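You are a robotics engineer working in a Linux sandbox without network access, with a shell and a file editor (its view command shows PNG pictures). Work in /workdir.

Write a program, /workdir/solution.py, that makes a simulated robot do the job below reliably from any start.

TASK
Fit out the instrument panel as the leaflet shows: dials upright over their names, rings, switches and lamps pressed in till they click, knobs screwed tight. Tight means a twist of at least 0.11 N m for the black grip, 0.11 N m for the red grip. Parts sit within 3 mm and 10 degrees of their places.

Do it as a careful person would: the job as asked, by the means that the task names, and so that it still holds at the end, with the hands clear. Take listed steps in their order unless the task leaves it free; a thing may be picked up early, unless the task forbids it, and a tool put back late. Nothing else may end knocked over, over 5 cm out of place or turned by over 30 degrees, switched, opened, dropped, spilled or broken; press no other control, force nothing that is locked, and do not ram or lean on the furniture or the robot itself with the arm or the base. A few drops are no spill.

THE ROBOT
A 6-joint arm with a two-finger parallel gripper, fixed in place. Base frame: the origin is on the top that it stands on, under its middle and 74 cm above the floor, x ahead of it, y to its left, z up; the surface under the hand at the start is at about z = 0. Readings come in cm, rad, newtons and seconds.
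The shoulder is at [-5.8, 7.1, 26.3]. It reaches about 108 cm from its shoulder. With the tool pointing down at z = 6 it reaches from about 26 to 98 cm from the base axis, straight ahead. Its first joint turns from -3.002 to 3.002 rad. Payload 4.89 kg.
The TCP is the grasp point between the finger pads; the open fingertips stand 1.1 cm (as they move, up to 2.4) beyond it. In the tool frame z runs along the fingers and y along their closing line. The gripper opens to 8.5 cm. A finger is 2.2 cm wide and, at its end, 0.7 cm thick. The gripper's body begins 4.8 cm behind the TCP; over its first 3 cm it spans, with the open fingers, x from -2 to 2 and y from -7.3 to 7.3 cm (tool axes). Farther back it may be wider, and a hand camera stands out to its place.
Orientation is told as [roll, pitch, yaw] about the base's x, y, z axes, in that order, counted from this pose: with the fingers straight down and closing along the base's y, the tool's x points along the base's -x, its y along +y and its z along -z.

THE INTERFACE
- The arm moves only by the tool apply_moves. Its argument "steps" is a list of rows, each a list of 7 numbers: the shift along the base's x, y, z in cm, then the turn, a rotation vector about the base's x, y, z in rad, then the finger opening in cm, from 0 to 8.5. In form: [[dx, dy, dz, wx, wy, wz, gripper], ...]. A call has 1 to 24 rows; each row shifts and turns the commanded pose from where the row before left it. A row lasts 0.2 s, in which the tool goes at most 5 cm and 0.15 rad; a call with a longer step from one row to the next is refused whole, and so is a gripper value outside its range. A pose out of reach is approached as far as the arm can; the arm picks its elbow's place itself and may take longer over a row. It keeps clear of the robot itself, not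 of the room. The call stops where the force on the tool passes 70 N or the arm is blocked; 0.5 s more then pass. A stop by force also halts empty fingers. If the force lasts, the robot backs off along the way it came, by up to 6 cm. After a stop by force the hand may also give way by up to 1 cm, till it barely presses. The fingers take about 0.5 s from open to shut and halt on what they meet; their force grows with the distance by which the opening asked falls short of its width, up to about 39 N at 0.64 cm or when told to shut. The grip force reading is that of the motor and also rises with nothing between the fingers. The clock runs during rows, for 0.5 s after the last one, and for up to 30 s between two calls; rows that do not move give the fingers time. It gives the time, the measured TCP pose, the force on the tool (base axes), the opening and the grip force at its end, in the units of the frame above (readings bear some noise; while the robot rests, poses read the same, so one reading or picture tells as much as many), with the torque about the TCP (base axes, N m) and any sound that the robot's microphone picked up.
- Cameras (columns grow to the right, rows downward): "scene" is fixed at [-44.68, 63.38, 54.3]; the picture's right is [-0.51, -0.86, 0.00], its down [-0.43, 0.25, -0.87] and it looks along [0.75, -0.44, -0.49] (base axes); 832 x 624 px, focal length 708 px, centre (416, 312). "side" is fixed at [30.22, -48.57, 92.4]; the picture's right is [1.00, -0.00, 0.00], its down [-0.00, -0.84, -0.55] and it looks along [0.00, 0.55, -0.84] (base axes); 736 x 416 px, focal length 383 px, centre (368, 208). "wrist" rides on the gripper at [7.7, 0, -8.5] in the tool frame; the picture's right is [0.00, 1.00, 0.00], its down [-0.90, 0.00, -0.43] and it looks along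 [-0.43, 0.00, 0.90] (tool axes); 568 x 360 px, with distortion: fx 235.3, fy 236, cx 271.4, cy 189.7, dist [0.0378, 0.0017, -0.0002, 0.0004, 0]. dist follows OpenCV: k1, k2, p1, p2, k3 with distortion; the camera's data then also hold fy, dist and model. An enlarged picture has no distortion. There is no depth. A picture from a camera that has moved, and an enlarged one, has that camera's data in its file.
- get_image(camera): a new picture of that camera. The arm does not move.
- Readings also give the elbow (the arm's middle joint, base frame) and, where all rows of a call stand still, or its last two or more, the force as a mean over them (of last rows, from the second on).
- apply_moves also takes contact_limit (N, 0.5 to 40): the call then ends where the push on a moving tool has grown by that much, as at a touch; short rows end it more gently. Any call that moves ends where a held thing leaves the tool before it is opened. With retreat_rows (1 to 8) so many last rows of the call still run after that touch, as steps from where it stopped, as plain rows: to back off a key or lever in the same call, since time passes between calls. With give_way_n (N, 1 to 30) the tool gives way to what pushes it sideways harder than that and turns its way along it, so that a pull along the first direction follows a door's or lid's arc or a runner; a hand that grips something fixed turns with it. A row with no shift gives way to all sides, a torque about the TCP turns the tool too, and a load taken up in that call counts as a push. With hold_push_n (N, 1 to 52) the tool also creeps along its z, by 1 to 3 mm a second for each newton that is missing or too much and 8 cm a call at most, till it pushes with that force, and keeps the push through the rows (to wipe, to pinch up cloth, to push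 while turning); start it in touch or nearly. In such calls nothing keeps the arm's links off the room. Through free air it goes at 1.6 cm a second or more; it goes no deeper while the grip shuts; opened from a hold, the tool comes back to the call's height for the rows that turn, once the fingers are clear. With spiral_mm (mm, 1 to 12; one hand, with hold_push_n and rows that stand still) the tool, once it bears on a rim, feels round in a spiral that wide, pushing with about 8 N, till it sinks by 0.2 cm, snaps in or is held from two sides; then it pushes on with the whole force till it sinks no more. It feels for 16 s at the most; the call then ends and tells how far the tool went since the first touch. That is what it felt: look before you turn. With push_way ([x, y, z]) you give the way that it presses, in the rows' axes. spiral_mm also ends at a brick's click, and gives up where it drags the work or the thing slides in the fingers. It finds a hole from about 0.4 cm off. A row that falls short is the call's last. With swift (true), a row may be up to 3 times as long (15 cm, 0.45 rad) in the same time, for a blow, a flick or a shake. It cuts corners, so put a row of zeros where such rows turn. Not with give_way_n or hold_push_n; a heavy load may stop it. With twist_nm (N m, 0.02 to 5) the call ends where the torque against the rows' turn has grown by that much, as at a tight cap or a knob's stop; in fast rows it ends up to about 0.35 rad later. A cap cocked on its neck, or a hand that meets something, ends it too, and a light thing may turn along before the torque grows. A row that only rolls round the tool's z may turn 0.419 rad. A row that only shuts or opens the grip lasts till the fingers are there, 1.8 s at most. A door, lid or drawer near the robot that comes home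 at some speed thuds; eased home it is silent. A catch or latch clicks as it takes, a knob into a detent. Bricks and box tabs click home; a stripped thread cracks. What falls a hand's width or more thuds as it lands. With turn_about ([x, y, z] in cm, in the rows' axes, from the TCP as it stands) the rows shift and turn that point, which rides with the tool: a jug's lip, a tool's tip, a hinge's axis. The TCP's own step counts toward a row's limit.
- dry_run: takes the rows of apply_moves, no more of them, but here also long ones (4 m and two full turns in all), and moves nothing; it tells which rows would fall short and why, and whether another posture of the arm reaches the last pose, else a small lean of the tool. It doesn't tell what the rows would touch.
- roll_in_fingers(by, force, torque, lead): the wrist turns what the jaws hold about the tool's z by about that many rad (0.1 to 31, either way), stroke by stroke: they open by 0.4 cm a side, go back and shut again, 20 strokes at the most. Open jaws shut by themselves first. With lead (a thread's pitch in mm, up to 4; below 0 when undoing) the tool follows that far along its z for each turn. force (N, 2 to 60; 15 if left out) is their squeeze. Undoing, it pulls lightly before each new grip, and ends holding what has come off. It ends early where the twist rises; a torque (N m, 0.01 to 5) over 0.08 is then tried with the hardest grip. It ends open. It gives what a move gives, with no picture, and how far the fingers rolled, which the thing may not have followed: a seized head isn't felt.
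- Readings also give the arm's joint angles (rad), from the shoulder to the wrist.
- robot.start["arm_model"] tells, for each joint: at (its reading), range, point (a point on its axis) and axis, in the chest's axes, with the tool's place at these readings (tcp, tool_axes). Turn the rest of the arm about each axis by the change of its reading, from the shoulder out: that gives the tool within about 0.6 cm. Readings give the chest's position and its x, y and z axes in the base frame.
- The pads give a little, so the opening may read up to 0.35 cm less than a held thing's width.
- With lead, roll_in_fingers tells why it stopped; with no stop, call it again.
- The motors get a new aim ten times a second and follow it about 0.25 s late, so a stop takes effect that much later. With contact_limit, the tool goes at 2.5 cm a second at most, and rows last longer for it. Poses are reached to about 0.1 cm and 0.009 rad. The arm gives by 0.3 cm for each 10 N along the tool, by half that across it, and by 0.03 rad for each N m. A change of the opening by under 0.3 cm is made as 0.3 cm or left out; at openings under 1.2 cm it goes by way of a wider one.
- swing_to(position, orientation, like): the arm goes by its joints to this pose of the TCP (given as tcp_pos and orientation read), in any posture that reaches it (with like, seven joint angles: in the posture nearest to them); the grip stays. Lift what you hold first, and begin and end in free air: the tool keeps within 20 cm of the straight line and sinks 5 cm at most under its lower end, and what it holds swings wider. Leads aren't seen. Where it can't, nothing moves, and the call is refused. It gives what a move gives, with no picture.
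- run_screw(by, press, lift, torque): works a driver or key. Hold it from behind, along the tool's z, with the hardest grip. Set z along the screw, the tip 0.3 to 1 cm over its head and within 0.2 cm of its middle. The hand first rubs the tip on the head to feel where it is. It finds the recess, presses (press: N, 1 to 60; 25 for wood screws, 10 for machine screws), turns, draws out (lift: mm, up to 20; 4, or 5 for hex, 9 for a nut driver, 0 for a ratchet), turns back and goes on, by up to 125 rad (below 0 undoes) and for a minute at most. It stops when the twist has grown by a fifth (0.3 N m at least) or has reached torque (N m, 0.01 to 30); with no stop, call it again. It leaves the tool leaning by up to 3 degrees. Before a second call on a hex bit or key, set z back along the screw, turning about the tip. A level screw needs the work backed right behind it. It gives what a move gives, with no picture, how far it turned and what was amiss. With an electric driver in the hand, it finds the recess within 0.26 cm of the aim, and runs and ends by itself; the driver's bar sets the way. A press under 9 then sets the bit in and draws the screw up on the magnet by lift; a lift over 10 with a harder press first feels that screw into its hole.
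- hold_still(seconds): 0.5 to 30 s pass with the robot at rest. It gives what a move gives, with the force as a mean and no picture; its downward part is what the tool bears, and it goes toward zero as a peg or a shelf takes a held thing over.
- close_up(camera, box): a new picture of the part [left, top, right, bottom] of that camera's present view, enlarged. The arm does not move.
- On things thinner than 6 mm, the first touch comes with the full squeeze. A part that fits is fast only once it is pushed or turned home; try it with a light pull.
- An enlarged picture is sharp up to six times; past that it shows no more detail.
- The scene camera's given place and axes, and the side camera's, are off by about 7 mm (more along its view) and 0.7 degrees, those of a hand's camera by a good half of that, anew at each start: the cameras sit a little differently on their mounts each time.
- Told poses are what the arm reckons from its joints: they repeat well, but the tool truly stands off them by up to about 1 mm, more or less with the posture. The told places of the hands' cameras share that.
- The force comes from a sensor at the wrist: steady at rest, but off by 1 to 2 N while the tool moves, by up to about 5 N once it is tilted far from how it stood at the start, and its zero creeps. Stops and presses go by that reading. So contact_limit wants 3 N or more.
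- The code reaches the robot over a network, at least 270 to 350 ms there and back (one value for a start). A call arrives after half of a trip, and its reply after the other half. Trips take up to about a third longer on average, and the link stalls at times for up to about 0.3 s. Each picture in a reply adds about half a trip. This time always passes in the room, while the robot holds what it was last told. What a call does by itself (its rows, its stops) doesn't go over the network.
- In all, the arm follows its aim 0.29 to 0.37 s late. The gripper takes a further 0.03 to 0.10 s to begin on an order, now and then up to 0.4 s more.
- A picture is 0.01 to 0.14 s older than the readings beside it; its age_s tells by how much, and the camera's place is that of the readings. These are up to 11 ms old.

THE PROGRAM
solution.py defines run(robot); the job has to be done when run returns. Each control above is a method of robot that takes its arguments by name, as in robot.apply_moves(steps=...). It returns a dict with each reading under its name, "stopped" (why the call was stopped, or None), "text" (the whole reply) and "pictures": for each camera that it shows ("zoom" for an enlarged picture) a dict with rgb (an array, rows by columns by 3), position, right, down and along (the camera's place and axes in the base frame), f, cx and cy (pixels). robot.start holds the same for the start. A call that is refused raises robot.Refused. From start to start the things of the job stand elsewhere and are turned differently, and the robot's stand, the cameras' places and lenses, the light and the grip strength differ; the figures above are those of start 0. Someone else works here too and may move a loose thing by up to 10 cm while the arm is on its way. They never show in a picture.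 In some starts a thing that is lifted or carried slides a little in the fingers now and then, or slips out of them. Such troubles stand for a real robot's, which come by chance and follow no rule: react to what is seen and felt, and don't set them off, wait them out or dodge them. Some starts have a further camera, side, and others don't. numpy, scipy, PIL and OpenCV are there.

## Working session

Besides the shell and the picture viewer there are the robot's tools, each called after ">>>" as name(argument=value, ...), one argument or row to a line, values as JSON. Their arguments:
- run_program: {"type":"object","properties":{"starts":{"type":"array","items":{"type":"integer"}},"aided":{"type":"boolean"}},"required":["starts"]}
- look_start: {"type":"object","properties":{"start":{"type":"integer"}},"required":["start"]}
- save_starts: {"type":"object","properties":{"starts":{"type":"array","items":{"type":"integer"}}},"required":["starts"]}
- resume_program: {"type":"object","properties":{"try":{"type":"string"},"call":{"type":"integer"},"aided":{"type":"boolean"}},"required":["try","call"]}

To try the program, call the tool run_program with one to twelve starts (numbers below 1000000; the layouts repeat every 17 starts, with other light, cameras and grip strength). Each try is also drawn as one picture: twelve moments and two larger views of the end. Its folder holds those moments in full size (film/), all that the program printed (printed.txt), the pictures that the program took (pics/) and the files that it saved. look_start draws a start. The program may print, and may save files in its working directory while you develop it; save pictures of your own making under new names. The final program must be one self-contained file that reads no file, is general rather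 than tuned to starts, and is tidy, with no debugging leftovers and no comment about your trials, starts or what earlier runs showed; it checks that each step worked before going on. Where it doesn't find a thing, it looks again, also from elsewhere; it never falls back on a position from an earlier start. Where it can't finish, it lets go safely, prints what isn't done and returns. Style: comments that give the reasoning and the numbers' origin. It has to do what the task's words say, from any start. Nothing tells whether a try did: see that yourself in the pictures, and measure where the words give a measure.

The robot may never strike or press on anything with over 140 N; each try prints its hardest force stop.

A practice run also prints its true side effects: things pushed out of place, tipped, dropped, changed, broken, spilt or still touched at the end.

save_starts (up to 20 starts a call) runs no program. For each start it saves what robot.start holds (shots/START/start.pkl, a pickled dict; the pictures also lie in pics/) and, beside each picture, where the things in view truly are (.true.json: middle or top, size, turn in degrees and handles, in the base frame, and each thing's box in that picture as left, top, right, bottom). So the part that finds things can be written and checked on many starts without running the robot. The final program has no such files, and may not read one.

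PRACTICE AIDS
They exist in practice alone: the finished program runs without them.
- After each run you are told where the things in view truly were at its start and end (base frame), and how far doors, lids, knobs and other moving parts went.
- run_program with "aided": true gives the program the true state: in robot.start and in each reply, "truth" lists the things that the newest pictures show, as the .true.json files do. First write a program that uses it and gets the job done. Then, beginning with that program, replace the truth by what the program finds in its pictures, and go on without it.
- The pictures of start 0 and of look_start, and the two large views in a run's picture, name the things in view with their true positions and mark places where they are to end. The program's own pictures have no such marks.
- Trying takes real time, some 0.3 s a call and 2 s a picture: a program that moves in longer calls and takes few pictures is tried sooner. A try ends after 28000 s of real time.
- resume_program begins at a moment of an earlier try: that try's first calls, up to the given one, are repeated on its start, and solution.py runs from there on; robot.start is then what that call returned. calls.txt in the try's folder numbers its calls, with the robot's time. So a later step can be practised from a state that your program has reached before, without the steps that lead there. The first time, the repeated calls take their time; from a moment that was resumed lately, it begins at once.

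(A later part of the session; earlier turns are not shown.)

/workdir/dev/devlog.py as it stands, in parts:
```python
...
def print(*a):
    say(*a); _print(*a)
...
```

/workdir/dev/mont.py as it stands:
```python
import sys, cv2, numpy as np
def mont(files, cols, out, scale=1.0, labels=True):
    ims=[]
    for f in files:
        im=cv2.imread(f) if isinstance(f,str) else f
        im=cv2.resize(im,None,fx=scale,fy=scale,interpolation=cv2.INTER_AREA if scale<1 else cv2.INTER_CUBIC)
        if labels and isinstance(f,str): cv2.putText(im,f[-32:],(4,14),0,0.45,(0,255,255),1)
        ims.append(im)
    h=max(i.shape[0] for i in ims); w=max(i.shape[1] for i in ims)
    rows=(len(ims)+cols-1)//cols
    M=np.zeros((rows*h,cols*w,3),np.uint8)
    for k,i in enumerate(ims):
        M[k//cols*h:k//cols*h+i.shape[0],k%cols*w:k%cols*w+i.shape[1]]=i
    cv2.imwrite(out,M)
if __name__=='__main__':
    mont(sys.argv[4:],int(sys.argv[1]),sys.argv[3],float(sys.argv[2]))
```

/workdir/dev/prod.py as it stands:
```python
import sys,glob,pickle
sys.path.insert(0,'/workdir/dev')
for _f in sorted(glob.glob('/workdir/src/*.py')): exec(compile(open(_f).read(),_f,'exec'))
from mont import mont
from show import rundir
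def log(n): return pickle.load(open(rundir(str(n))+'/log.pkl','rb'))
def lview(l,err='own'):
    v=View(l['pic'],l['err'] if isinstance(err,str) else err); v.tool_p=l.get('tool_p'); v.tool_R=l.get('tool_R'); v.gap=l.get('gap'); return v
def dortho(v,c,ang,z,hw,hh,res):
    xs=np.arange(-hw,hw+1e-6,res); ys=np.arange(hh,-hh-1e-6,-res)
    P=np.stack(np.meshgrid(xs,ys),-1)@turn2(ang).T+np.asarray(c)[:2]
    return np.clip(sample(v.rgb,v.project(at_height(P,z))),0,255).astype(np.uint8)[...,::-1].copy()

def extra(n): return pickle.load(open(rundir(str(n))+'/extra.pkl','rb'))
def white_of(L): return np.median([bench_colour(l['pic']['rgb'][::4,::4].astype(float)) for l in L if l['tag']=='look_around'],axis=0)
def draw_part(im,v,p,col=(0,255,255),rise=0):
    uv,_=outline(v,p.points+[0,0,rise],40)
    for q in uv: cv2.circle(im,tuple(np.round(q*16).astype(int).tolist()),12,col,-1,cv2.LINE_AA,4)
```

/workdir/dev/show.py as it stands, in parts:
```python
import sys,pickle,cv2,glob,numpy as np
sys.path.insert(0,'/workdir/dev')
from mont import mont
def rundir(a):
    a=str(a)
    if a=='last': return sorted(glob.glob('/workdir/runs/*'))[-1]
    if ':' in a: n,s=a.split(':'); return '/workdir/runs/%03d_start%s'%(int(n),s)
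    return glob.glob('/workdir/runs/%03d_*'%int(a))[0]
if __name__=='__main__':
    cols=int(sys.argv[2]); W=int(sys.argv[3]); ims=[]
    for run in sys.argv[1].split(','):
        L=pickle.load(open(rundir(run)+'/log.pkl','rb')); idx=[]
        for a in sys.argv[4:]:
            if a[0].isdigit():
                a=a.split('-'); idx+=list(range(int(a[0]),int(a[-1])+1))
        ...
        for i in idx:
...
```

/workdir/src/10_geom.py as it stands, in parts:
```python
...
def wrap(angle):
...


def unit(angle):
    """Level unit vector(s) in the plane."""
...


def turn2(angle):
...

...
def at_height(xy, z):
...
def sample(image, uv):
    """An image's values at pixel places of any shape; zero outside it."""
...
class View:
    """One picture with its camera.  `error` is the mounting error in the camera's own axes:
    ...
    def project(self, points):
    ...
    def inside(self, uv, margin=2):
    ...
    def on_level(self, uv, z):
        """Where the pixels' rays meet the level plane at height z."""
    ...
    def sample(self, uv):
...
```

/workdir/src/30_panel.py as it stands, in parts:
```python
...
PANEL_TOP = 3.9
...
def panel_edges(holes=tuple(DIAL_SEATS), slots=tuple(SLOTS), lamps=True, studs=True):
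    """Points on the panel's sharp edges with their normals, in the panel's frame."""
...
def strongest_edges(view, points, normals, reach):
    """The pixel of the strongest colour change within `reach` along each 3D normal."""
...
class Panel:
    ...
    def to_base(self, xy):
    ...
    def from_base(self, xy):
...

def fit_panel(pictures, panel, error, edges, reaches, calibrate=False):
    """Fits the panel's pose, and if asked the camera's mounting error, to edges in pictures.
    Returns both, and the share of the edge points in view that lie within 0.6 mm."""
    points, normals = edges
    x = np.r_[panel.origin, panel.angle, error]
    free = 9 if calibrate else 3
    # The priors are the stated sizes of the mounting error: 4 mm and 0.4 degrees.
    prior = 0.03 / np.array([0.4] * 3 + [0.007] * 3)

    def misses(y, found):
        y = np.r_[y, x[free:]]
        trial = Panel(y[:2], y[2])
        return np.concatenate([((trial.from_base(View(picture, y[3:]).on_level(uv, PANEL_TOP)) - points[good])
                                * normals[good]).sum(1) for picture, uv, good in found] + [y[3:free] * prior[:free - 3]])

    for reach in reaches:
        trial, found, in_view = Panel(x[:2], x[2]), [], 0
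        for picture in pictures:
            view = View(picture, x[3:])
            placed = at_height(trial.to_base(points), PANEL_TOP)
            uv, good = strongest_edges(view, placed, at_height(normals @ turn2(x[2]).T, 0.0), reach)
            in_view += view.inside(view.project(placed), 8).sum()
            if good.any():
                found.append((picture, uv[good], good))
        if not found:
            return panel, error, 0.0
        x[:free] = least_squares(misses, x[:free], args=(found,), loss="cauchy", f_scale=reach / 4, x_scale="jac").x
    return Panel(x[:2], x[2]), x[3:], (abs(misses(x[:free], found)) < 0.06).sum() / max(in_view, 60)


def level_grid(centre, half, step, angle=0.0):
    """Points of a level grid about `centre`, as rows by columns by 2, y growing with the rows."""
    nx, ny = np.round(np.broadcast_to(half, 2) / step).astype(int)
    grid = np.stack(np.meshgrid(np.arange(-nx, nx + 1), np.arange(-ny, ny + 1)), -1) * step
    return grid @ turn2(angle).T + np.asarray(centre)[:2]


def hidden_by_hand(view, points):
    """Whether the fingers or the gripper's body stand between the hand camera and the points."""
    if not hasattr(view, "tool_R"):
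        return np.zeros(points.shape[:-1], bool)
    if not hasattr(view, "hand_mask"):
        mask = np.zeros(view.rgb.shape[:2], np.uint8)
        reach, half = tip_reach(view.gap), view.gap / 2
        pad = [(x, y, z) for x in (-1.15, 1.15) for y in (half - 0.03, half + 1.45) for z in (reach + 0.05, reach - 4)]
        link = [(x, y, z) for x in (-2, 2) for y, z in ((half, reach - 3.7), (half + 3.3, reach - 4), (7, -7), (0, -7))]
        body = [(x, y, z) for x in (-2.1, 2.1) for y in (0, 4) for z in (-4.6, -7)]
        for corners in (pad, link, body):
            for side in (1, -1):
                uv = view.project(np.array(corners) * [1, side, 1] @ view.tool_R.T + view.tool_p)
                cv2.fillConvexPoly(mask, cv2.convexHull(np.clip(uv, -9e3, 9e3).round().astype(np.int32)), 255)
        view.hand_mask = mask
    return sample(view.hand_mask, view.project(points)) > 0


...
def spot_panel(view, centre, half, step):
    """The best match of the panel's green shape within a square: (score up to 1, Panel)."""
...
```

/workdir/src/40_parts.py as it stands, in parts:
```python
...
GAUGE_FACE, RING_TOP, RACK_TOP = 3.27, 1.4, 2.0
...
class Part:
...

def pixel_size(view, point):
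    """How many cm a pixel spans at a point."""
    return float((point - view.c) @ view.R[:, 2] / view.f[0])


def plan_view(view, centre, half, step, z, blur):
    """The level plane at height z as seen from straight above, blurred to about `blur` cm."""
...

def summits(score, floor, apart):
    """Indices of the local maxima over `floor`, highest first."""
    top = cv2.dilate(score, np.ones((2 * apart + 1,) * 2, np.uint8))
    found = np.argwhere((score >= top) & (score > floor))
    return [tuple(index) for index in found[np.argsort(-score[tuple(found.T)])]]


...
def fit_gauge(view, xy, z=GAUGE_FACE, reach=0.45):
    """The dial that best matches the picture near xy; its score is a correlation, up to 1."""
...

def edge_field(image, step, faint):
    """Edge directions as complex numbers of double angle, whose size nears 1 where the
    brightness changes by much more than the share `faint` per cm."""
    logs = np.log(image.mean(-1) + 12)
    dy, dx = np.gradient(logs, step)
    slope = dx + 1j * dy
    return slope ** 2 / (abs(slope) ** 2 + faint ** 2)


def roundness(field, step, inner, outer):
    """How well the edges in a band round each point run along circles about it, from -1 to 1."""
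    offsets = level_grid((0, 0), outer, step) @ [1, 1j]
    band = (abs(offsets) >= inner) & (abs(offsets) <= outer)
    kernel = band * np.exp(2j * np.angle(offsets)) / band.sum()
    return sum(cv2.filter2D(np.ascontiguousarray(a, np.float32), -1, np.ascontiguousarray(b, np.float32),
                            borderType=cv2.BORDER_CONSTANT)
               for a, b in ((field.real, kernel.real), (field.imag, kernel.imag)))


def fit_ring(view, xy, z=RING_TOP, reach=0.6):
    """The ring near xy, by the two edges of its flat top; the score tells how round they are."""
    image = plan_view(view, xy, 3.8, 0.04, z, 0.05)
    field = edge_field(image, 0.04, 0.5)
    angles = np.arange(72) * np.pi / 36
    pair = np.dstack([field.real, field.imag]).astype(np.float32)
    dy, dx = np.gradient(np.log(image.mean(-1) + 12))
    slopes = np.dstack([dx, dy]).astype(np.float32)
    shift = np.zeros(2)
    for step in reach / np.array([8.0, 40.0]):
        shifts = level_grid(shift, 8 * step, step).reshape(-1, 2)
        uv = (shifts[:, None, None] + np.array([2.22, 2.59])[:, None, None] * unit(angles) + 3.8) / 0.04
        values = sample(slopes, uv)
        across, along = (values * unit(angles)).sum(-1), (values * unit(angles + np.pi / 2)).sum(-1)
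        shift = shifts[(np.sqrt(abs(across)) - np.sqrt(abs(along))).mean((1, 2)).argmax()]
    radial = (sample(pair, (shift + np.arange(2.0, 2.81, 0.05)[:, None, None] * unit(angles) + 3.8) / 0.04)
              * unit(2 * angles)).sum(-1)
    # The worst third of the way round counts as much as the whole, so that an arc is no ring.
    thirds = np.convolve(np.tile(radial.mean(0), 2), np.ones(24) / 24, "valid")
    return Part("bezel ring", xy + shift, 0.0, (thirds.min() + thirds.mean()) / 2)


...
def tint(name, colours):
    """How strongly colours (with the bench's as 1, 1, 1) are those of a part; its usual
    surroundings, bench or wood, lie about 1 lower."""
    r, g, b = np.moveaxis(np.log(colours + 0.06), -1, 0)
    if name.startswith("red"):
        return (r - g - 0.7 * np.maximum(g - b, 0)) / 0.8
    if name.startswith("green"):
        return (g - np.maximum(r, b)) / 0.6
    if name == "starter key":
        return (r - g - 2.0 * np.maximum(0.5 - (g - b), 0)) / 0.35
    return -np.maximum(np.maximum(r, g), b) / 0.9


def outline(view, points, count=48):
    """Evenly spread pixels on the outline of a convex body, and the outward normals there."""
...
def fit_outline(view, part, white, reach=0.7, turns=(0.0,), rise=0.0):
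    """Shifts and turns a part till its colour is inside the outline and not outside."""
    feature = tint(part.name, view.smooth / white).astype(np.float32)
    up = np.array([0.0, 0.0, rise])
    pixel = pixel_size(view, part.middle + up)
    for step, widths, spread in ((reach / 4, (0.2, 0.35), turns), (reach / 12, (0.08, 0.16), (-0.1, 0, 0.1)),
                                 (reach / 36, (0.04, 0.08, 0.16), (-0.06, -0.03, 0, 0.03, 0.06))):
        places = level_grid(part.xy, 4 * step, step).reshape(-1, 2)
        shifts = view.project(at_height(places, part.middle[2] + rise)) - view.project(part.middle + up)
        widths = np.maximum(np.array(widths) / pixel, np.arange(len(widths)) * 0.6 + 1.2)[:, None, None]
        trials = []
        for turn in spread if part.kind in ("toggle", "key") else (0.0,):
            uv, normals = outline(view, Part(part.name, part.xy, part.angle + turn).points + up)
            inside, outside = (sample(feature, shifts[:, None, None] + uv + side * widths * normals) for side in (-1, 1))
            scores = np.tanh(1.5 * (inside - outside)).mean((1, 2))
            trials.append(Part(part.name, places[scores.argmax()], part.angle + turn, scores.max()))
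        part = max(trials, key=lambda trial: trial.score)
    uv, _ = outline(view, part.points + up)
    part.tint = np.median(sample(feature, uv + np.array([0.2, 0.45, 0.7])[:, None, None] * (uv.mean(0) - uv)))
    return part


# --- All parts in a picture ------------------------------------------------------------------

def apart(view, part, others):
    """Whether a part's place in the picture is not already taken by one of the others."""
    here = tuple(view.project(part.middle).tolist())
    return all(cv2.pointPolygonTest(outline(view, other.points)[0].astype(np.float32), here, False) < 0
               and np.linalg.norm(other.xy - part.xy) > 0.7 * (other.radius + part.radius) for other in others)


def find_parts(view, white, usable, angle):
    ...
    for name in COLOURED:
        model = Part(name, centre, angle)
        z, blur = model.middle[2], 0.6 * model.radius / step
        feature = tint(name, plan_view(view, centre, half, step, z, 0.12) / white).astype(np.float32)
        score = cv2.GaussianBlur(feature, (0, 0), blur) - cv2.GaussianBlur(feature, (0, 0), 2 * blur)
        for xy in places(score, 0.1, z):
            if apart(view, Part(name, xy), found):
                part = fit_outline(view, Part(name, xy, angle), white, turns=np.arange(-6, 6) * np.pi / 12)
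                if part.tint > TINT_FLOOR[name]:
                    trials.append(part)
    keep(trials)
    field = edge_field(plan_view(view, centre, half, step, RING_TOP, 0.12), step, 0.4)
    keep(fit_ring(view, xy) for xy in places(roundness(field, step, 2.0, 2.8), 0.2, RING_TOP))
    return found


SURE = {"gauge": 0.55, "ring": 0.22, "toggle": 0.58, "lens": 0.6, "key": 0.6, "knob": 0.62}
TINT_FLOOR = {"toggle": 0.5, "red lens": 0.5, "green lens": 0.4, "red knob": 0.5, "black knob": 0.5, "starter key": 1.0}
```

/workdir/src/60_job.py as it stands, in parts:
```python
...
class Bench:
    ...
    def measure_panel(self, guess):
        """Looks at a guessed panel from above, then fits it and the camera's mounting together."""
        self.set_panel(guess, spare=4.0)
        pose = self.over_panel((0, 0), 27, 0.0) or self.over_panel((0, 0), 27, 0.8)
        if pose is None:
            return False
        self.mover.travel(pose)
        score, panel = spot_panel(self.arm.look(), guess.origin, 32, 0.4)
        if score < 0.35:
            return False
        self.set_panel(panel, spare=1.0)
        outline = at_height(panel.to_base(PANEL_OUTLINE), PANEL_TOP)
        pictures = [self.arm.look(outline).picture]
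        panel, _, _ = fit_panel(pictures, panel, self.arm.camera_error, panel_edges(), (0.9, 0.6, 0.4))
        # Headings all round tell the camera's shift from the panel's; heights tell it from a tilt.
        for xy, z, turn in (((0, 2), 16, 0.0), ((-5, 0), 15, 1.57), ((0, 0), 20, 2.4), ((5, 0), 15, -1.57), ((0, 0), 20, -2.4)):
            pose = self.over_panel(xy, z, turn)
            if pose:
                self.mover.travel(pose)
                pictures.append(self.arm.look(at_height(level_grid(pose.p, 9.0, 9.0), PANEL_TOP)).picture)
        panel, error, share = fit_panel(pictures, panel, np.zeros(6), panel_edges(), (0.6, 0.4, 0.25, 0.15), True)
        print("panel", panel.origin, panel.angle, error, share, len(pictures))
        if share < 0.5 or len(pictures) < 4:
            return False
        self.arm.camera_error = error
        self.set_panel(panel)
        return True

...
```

View /workdir/dev/m1.png

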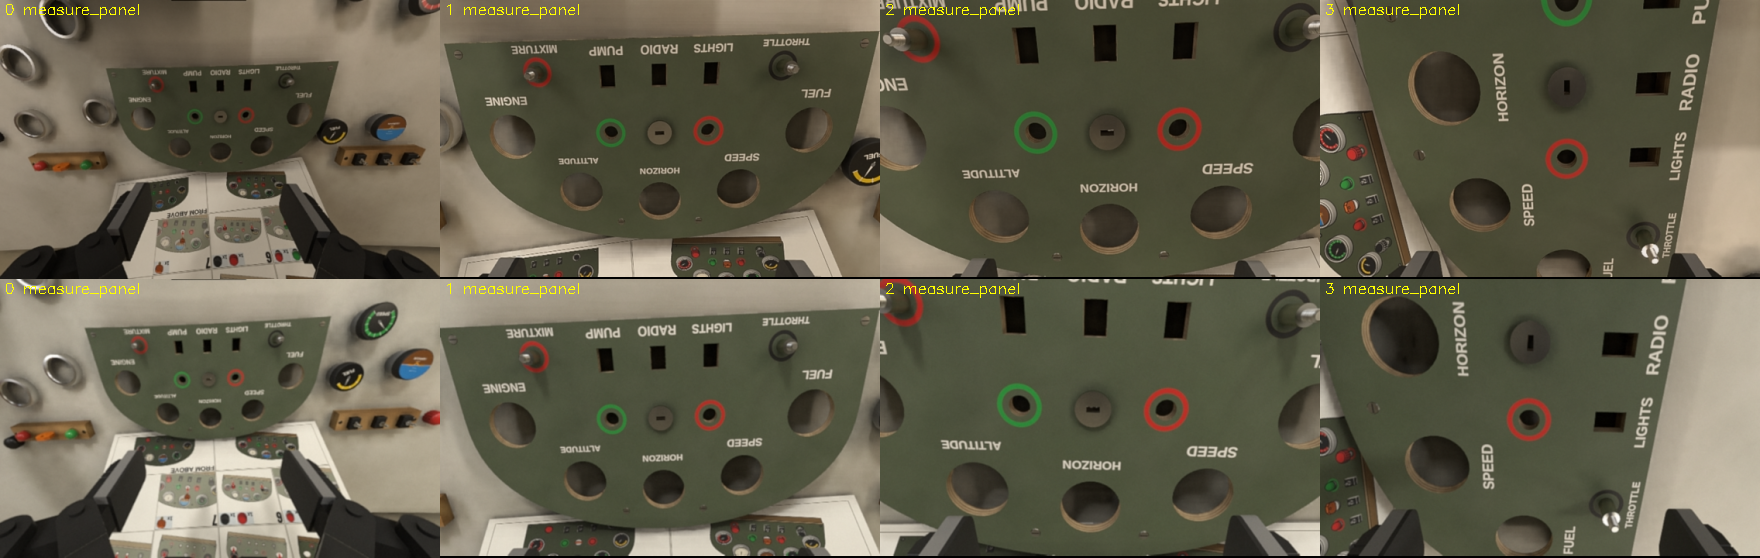

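```bash
cd /workdir && python3 - <<'EOF'
s=open('src/40_parts.py').read()
# move the picture helpers up to the geometry file
def cut(s,a,b):
    i=s.index(a); j=s.index(b,i); return s[:i]+s[j:], s[i:j]
s,h1=cut(s,'def pixel_size','def summits')
s,h2=cut(s,'def edge_field','def roundness')
s=s.replace('''    field = edge_field(image, 0.04, 0.5)
    angles = np.arange(72) * np.pi / 36
    pair = np.dstack([field.real, field.imag]).astype(np.float32)
''','''    angles = np.arange(72) * np.pi / 36
''').replace('''    radial = (sample(pair, (shift + np.arange(2.0, 2.81, 0.05)[:, None, None] * unit(angles) + 3.8) / 0.04)
              * unit(2 * angles)).sum(-1)
''','''    band = shift + np.arange(2.0, 2.81, 0.05)[:, None, None] * unit(angles)
    radial = (sample(edge_field(image, 0.04, 0.5), (band + 3.8) / 0.04) * unit(2 * angles)).sum(-1)
''')
s,_=cut(s,'def roundness','def fit_ring')
s=s.replace('def fit_ring','''def roundness(field, step, inner, outer):
    """How well the edges in a band round each point run along circles about it, from -1 to 1."""
    x, y = np.moveaxis(level_grid((0, 0), outer, step), -1, 0)
    band = (np.hypot(x, y) >= inner) & (np.hypot(x, y) <= outer)
    kernel = (unit(2 * np.arctan2(y, x)) * band[..., None] / band.sum()).astype(np.float32)
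    return sum(cv2.filter2D(field[..., k], -1, kernel[..., k], borderType=cv2.BORDER_CONSTANT) for k in (0, 1))


def fit_ring''')
open('src/40_parts.py','w').write(s)
p=open('src/30_panel.py').read()
p,h3=cut(p,'def level_grid','def hidden_by_hand')
h2='''def edge_field(image, step, faint):
    """Edge directions as vectors of double the angle (so that light-to-dark equals dark-to-light),
    whose length nears 1 where the colours change by much more than the share `faint` per cm."""
    dy, dx = np.gradient(np.log(image + 12), step, axis=(0, 1))
    strength = (dx * dx + dy * dy).mean(-1) + faint ** 2
    return np.dstack([(dx * dx - dy * dy).mean(-1) / strength, (2 * dx * dy).mean(-1) / strength]).astype(np.float32)
'''
g=open('src/10_geom.py').read()
open('src/10_geom.py','w').write(g+'\n\n'+h3+h1+h2)
p,_=cut(p,'def fit_panel','def hidden_by_hand')
p=p.replace('def hidden_by_hand','''def align_edges(view, panel, points, normals):
    """Where the panel's edge points lie in one picture.  Tries all the shifts, turns and sizes that
    a rough pose and an uncalibrated camera leave open, so as not to settle on a neighbouring edge."""
    field = edge_field(plan_view(view, panel.origin, 24.0, 0.08, PANEL_TOP, 0.12), 0.08, 0.5)
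    shifts = level_grid((0, 0), 2.1, 0.15).reshape(-1, 1, 2)
    trials = []
    for angle in panel.angle + np.linspace(-0.06, 0.06, 7):
        ways = unit(2 * (np.arctan2(normals[::2, 1], normals[::2, 0]) + angle))
        for size in np.linspace(0.94, 1.06, 7):
            placed = size * points @ turn2(angle).T
            scores = (sample(field, (placed[::2] + shifts + 24.0) / 0.08) * ways).sum((1, 2))
            trials.append((scores.max(), panel.origin + placed + shifts[scores.argmax()]))
    return max(trials, key=lambda trial: trial[0])[1]


def fit_panel(pictures, panel, error, edges, calibrate=False):
    """Fits the panel's pose, and if asked the camera's mounting error, to edges in pictures.
    Returns both, and the share of the edge points in view that lie within 0.6 mm."""
    points, normals = edges
    x = np.r_[panel.origin, panel.angle, error]
    free = 9 if calibrate else 3
    # The priors are the stated sizes of the mounting error: 4 mm and 0.4 degrees.
    prior = 0.03 / np.array([0.4] * 3 + [0.007] * 3)

    def misses(y, found):
        y = np.r_[y, x[free:]]
        trial = Panel(y[:2], y[2])
        return np.concatenate([((trial.from_base(View(picture, y[3:]).on_level(uv, PANEL_TOP)) - points[good])
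                                * normals[good]).sum(1) for picture, uv, good in found] + [y[3:free] * prior[:free - 3]])

    for attempt, reach in enumerate((0.25, 0.25, 0.2, 0.15)):
        trial, found, in_view = Panel(x[:2], x[2]), [], 0
        for picture in pictures:
            view = View(picture, x[3:])
            placed = align_edges(view, trial, *edges) if calibrate and attempt == 0 else trial.to_base(points)
            placed = at_height(placed, PANEL_TOP)
            uv, good = strongest_edges(view, placed, at_height(normals @ turn2(x[2]).T, 0.0), reach)
            in_view += view.inside(view.project(placed), 8).sum()
            if good.any():
                found.append((picture, uv[good], good))
        if not found:
            return panel, error, 0.0
        x[:free] = least_squares(misses, x[:free], args=(found,), loss="soft_l1" if attempt == 0 else "cauchy",
                                 f_scale=reach / 4, x_scale="jac").x
    return Panel(x[:2], x[2]), x[3:], (abs(misses(x[:free], found)) < 0.06).sum() / max(in_view, 60)


def hidden_by_hand''')
open('src/30_panel.py','w').write(p)
j=open('src/60_job.py').read()
j=j.replace("        panel, _, _ = fit_panel(pictures, panel, self.arm.camera_error, panel_edges(), (0.9, 0.6, 0.4))\n","")
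j=j.replace("panel_edges(), (0.6, 0.4, 0.25, 0.15), True)","panel_edges(), calibrate=True)").replace("share < 0.5 ","share < 0.65 ")
open('src/60_job.py','w').write(j)
EOF
cat > dev/t12.py <<'EOF'
from prod import *
import time
for run in sys.argv[1].split(','):
    L=log(run); M=[l for l in L if l['tag']=='measure_panel']; n=1
    while n<len(M) and 'dist' not in M[n]['pic']: n+=1
    k=[t for l in L for t in l['truth'] if t['name']=='starter key'][0]; a=np.radians(k['yaw']); o=np.array(k['centre'][:2])-turn2(a)@[32,10]
    t0=time.time(); sc,P=spot_panel(lview(M[0]),o+1,32,0.4)
    Q,e,sh=fit_panel([l['pic'] for l in M[1:n]],P,np.zeros(6),panel_edges(),True)
    print(run,n,'spot %.2f'%sc,(P.origin-o).round(2),np.degrees(wrap(P.angle-a)).round(1),'fit',(Q.origin-o).round(2),np.degrees(wrap(Q.angle-a)).round(2),e.round(3),'%.2f %.1fs'%(sh,time.time()-t0))
EOF
python3 dev/t12.py 11:13,11:8,11:3,12:107,12:211,12:316,12:418,12:522; python3 dev/t10.py 11:13,11:8,11:3,12:211,12:316,12:522
```

```text
11:13 7 spot 0.74 [0.2 0.2] -2.0 fit [ 0.02 -0.01] 0.01 [ 0.067  0.017  0.35   0.    -0.004 -0.004] 0.92 2.6s
11:8 6 spot 0.78 [0.2 0.6] 1.0 fit [-0.05  0.03] 0.01 [-0.052 -0.365  0.306  0.003 -0.006 -0.006] 0.92 2.0s
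11:3 6 spot 0.71 [ 0.2 -0.2] 0.0 fit [-0.01  0.07] -0.08 [-2.570e-01 -1.740e-01  1.212e+00 -4.000e-03  2.000e-03 -1.000e-03] 0.94 1.6s
12:107 7 spot 0.76 [0.6 0.6] -2.0 fit [-0.04 -0.02] -0.21 [-0.411 -0.301  0.052  0.007 -0.004 -0.003] 0.91 2.1s
12:211 6 spot 0.75 [ 0.2 -0.2] 1.0 fit [-0.01 -0.01] -0.03 [-0.052  0.026  0.881 -0.003  0.01   0.001] 0.90 1.7s
12:316 6 spot 0.73 [0.2 0.2] -2.0 fit [0.07 0.03] 0.08 [-0.12  -0.008  0.099  0.002 -0.003 -0.   ] 0.92 1.7s
12:418 6 spot 0.73 [-0.6  0.2] 2.0 fit [ 0.04 -0.01] 0.1 [-0.133  0.47   0.773 -0.011 -0.004  0.001] 0.91 1.9s
12:522 6 spot 0.75 [0.2 0.2] 1.0 fit [-0.08 -0.04] -0.25 [ 0.086 -0.083  0.861  0.004  0.001 -0.001] 0.90 2.0s
dt 0.9338169097900391
('altitude gauge', 'miss') 1 score [0. 0. 0. 0.] tint [0. 0. 0.] err max 0.00
('altitude gauge', True) 8 score [0.83 0.84 0.88 0.96] tint [0. 0. 0.] err max 0.20
('bezel ring', 'miss') 10 score [0. 0. 0. 0.] tint [0. 0. 0.] err max 0.00
('bezel ring', False) 1 score [0.42 0.42 0.42 0.42] tint [0. 0. 0.] err max 0.00
('bezel ring', True) 48 score [0.24 0.31 0.38 0.54] tint [0. 0. 0.] err max 0.46
('black knob', True) 8 score [0.85 0.87 0.89 0.93] tint [1.26 1.4  1.54] err max 0.00
('engine gauge', 'miss') 1 score [0. 0. 0. 0.] tint [0. 0. 0.] err max 0.00
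('engine gauge', True) 10 score [0.57 0.83 0.91 0.95] tint [0. 0. 0.] err max 0.12
('fuel gauge', 'miss') 1 score [0. 0. 0. 0.] tint [0. 0. 0.] err max 0.00
('fuel gauge', True) 12 score [0.86 0.89 0.92 0.96] tint [0. 0. 0.] err max 0.16
('green lens', True) 10 score [0.86 0.89 0.9  0.93] tint [0.85 0.95 1.01] err max 0.20
('horizon gauge', 'miss') 1 score [0. 0. 0. 0.] tint [0. 0. 0.] err max 0.00
('horizon gauge', False) 1 score [0.57 0.57 0.57 0.57] tint [0. 0. 0.] err max 0.00
('horizon gauge', True) 11 score [0.88 0.94 0.96 0.98] tint [0. 0. 0.] err max 0.13
('red knob', True) 9 score [0.82 0.82 0.85 0.87] tint [1.1  1.22 1.3 ] err max 0.00
('red lens', 'miss') 1 score [0. 0. 0. 0.] tint [0. 0. 0.] err max 0.00
('red lens', True) 9 score [0.79 0.81 0.84 0.88] tint [1.02 1.09 1.16] err max 0.33
('speed gauge', 'miss') 3 score [0. 0. 0. 0.] tint [0. 0. 0.] err max 0.00
('speed gauge', True) 10 score [0.65 0.75 0.86 0.93] tint [0. 0. 0.] err max 0.20
('starter key', 'miss') 1 score [0. 0. 0. 0.] tint [0. 0. 0.] err max 0.00
('starter key', False) 2 score [0.89 0.89 0.9  0.9 ] tint [1.17 1.2  1.23] err max 0.00
('starter key', True) 9 score [0.91 0.93 0.94 0.95] tint [1.56 1.67 1.76] err max 0.26
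('toggle', False) 11 score [0.58 0.6  0.61 0.8 ] tint [0.94 1.16 1.54] err max 0.00
('toggle', True) 34 score [0.69 0.72 0.77 0.83] tint [1.02 1.35 1.62] err max 0.17
14
```

View /workdir/dev/m1.png

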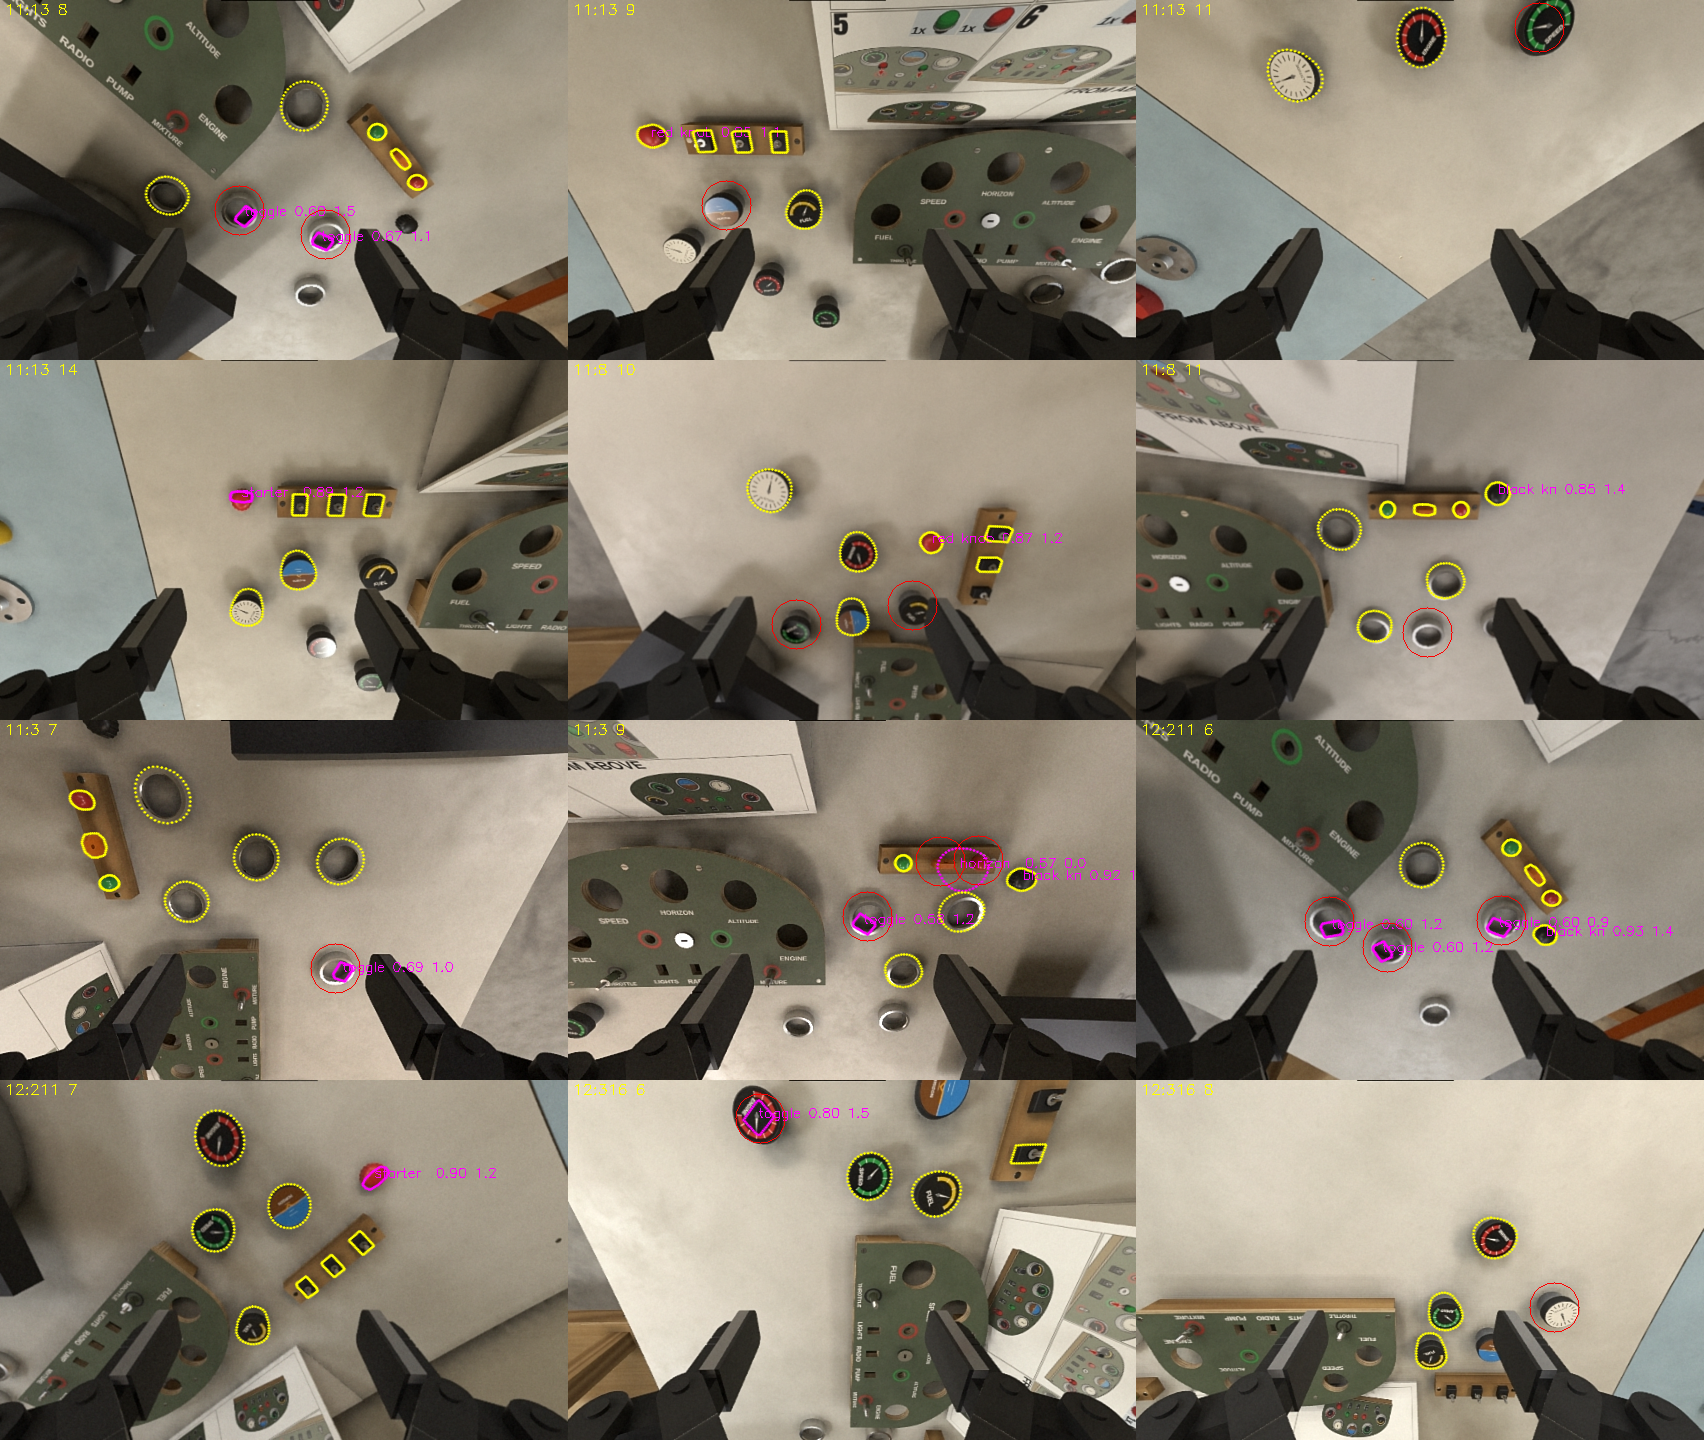

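```bash
cd /workdir && python3 - <<'EOF'
s=open('src/40_parts.py').read()
s=s.replace("return (r - g - 2.0 * np.maximum(0.5 - (g - b), 0)) / 0.35","return np.minimum((r - g) / 0.36, (g - b) / 0.55)")
s=s.replace('''    uv, _ = outline(view, part.points + up)
    part.tint = np.median(sample(feature, uv + np.array([0.2, 0.45, 0.7])[:, None, None] * (uv.mean(0) - uv)))
    return part
''','''    uv, _ = outline(view, part.points + up)
    inward = np.array([0.2, 0.45, 0.7])[:, None, None] * (uv.mean(0) - uv)
    if np.median(sample(feature, uv + inward)) < (1.15 if part.kind == "key" else 0.55):
        part.score = 0.0
    return part


def on_rack(view, part, white):
    """Whether there is wood round a part: a fifth redder than the bench, and a third less blue."""
    uv, normals = outline(view, part.points)
    r, g, b = np.log(view.sample(uv + normals * 0.35 / pixel_size(view, part.middle)) / white + 0.06).T
    return np.mean((r - g > 0.11) & (r - g < 0.4) & (g - b > 0.18)) > 0.3
''')
s=s.replace('''                if part.tint > TINT_FLOOR[name]:
''','''                if part.kind != "toggle" or on_rack(view, part, white):
''')
s=s[:s.index("TINT_FLOOR = ")]
s=s.replace('"gauge": 0.55, "ring": 0.22, "toggle": 0.58, "lens": 0.6, "key": 0.6, "knob": 0.62','"gauge": 0.64, "ring": 0.23, "toggle": 0.5, "lens": 0.6, "key": 0.6, "knob": 0.66')
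open('src/40_parts.py','w').write(s)
EOF
python3 dev/t10.py 11:13,11:8,11:3,12:211,12:316,12:522 | cut -c1-75; cp dev/m1.png dev/m2.png
cat > dev/t8.py <<'EOF'
from prod import *
import time,collections
ims=[]; rng=np.random.default_rng(0); S=collections.defaultdict(list)
for run in sys.argv[1].split(','):
    L=log(run); W=white_of(L); prev=None
    for l in L:
        if l['tag'] in ('look_around','measure_panel'): continue
        v=lview(l)
        if 'knob' in l['tag']:
            p=fit_outline(v,Part(l['tag'],l['tool_p'][:2]),W); im=v.rgb[...,::-1].copy(); draw_part(im,v,p); ims.append(im[60:330,130:440])
            if prev and prev.name==p.name:
                d=p.xy-v.c[:2]; print(p.name,'%.2f %.2f'%(prev.score,p.score),'far bias',((p.xy-prev.xy)@turn2(np.arctan2(d[1],d[0]))/2).round(3))
            prev=p; continue
        c=[t for t in l['truth'] if t['name']==l['tag']]
        if not c: continue
        t=min(c,key=lambda t:np.linalg.norm(t['centre'][:2]-l['tool_p'][:2]))
        c=np.array(t['centre'][:2]); g=c+rng.uniform(-.3,.3,2); a=np.radians(t['yaw'])
        if 'gauge' in l['tag']: p=fit_gauge(v,g)
        elif 'ring' in l['tag']: p=fit_ring(v,g); a=0
        else: p=fit_outline(v,Part(l['tag'],g,a),W,turns=np.arange(-6,6)*np.pi/12)
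        d=c-v.c[:2]; e=(p.xy-c)@turn2(np.arctan2(d[1],d[0]))
        if p.name!=l['tag']: print('WRONG',run,l['tag'],p.name)
        S[p.kind].append([p.score,*e,np.degrees(wrap(p.angle-a))])
for k,s in S.items():
    s=np.array(s); print(k,len(s),'min score %.2f'%s[:,0].min(),'mean',s[:,1:].mean(0).round(3),'sd',s[:,1:].std(0).round(3),'max',abs(s[:,1:]).max(0).round(2))
mont(ims,5,'dev/m1.png',1)
EOF
python3 dev/t8.py 11:13,11:8,11:3,12:211,12:316,12:522
```

```text
dt 0.9489810466766357
('altitude gauge', 'miss') 1 score [0. 0. 0. 0.] tint [0. 0. 0.] err max 0.
('altitude gauge', True) 8 score [0.83 0.84 0.88 0.96] tint [0. 0. 0.] err 
('bezel ring', 'miss') 1 score [0. 0. 0. 0.] tint [0. 0. 0.] err max 0.00
('bezel ring', False) 3 score [0.3  0.33 0.42 0.56] tint [0. 0. 0.] err max
('bezel ring', True) 57 score [0.24 0.31 0.38 0.6 ] tint [0. 0. 0.] err max
('black knob', True) 8 score [0.85 0.87 0.89 0.93] tint [0. 0. 0.] err max 
('engine gauge', 'miss') 2 score [0. 0. 0. 0.] tint [0. 0. 0.] err max 0.00
('engine gauge', True) 9 score [0.86 0.87 0.92 0.95] tint [0. 0. 0.] err ma
('fuel gauge', 'miss') 1 score [0. 0. 0. 0.] tint [0. 0. 0.] err max 0.00
('fuel gauge', True) 12 score [0.86 0.89 0.92 0.96] tint [0. 0. 0.] err max
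('green lens', True) 10 score [0.86 0.89 0.9  0.93] tint [0. 0. 0.] err max
('horizon gauge', 'miss') 1 score [0. 0. 0. 0.] tint [0. 0. 0.] err max 0.0
('horizon gauge', True) 11 score [0.88 0.94 0.96 0.98] tint [0. 0. 0.] err 
('red knob', True) 11 score [0.82 0.82 0.85 0.87] tint [0. 0. 0.] err max 0
('red lens', True) 10 score [0.79 0.81 0.84 0.88] tint [0. 0. 0.] err max 0
('speed gauge', 'miss') 3 score [0. 0. 0. 0.] tint [0. 0. 0.] err max 0.00
('speed gauge', True) 10 score [0.65 0.75 0.86 0.93] tint [0. 0. 0.] err ma
('starter key', True) 10 score [0.61 0.62 0.7  0.85] tint [0. 0. 0.] err ma
('toggle', True) 34 score [0.69 0.72 0.77 0.83] tint [0. 0. 0.] err max 0.1
8
red knob 0.78 0.78 far bias [-0.007 -0.015]
black knob 0.72 0.74 far bias [-0.022 -0.005]
black knob 0.66 0.66 far bias [0.005 0.02 ]
red knob 0.77 0.76 far bias [-0.015 -0.01 ]
gauge 26 min score 0.84 mean [ 0.006 -0.014  0.016] sd [0.046 0.055 0.369] max [0.13 0.15 0.69]
toggle 7 min score 0.65 mean [ 0.007 -0.046  0.   ] sd [0.055 0.056 0.   ] max [0.11 0.14 0.  ]
ring 29 min score 0.36 mean [-0.024 -0.013  0.   ] sd [0.059 0.045 0.   ] max [0.14 0.13 0.  ]
lens 12 min score 0.72 mean [-0.026 -0.032  0.   ] sd [0.016 0.076 0.   ] max [0.05 0.19 0.  ]
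key 6 min score 0.63 mean [-0.039  0.019  0.   ] sd [0.039 0.043 0.   ] max [0.1  0.09 0.  ]
```

View /workdir/dev/m1.png

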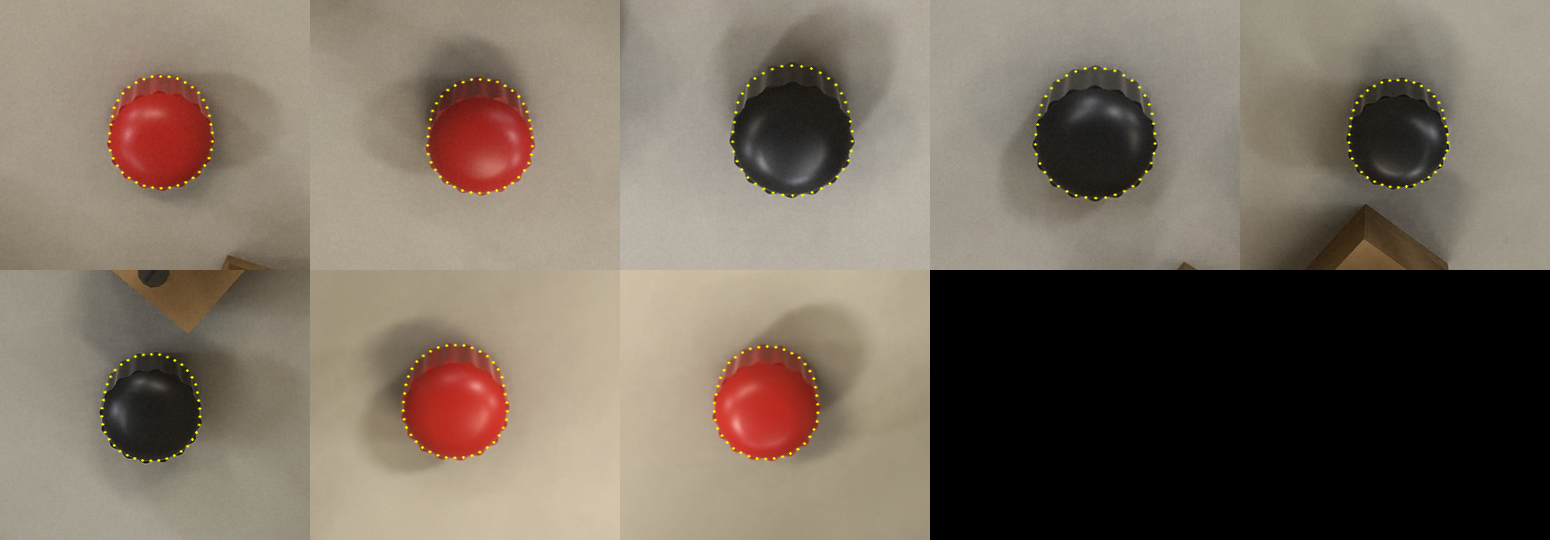

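```bash
cd /workdir && sed -i 's|return np.minimum((r - g) / 0.36, (g - b) / 0.55)|return np.minimum((r - g) / 0.24, (g - b) / 0.37)|; s|(1.15 if part.kind == "key" else 0.55)|(1.7 if part.kind == "key" else 0.55)|' src/40_parts.py && cat > dev/t13.py <<'EOF'
from prod import *
L=log(9); W=np.array([168,160,146.]); ims=[]; z0={}
N={'gauge':'horizon gauge','ring':'bezel ring','toggle':'toggle','lens':'green lens','key':'starter key','knob':'red knob'}
for l in L:
    t=l['tag'].split()
    if t[0] not in ('held','over'): continue
    v=lview(l); p=l['tool_p']; k=t[1]
    if t[0]=='held': z0[k]=p[2]
    out=[]
    for dz in (-0.3,-0.15,0,0.15,0.3):
        rise=p[2]-z0[k]+dz
        if k=='gauge': q=fit_gauge(v,p[:2],GAUGE_FACE+rise)
        elif k=='ring': q=fit_ring(v,p[:2],RING_TOP+rise)
        else: q=fit_outline(v,Part(N[k],p[:2],-np.pi/2),W,rise=rise)
        out.append('%.2f(%.2f %.2f)'%(q.score,*(l['tool_R'].T@at_height(q.xy-p[:2],0.))[:2]))
        if dz==0: im=v.rgb[...,::-1].copy(); draw_part(im,v,q,rise=rise); ims.append(im)
    print(l['tag'],*out)
mont(ims,4,'dev/m1.png',0.75)
EOF
python3 dev/t13.py
```

```text
held gauge 0.96(-0.32 0.04) 0.96(-0.20 0.03) 0.95(-0.06 0.02) 0.95(0.07 0.01) 0.94(0.18 0.01)
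over gauge 0.95(-0.31 0.00) 0.95(-0.16 0.00) 0.94(-0.03 0.00) 0.93(0.09 -0.00) 0.91(0.22 -0.00)
held ring 0.41(-0.18 0.00) 0.44(-0.07 0.00) 0.41(-0.07 0.09) 0.37(0.02 0.01) 0.35(0.12 0.01)
over ring 0.45(-0.18 0.02) 0.47(-0.07 0.05) 0.46(-0.01 0.00) 0.40(0.05 0.01) 0.36(0.13 -0.00)
held toggle 0.74(-0.37 -0.00) 0.75(-0.27 0.02) 0.74(-0.16 0.04) 0.72(-0.04 0.02) 0.68(0.06 0.06)
over toggle 0.66(-0.37 -0.00) 0.67(-0.27 -0.00) 0.64(-0.16 -0.00) 0.60(-0.04 0.04) 0.57(0.06 0.02)
held lens 0.68(-0.35 0.06) 0.70(-0.23 0.04) 0.73(-0.14 0.02) 0.76(-0.04 0.02) 0.78(0.08 0.02)
over lens 0.64(-0.33 0.06) 0.67(-0.21 0.04) 0.71(-0.14 0.02) 0.73(-0.04 0.02) 0.76(0.08 0.04)
held key 0.00(-0.16 -0.04) 0.00(-0.04 -0.04) 0.00(0.04 -0.02) 0.00(0.10 -0.02) 0.00(0.16 -0.02)
over key 0.00(-0.17 -0.02) 0.00(-0.12 -0.04) 0.00(-0.10 -0.04) 0.00(0.04 -0.02) 0.00(0.18 -0.02)
held knob 0.72(-0.27 0.00) 0.74(-0.17 0.00) 0.76(-0.10 0.02) 0.76(-0.02 0.02) 0.73(0.10 0.02)
over knob 0.64(-0.27 0.02) 0.68(-0.21 0.00) 0.72(-0.12 0.02) 0.74(-0.02 0.02) 0.73(0.10 0.06)
```

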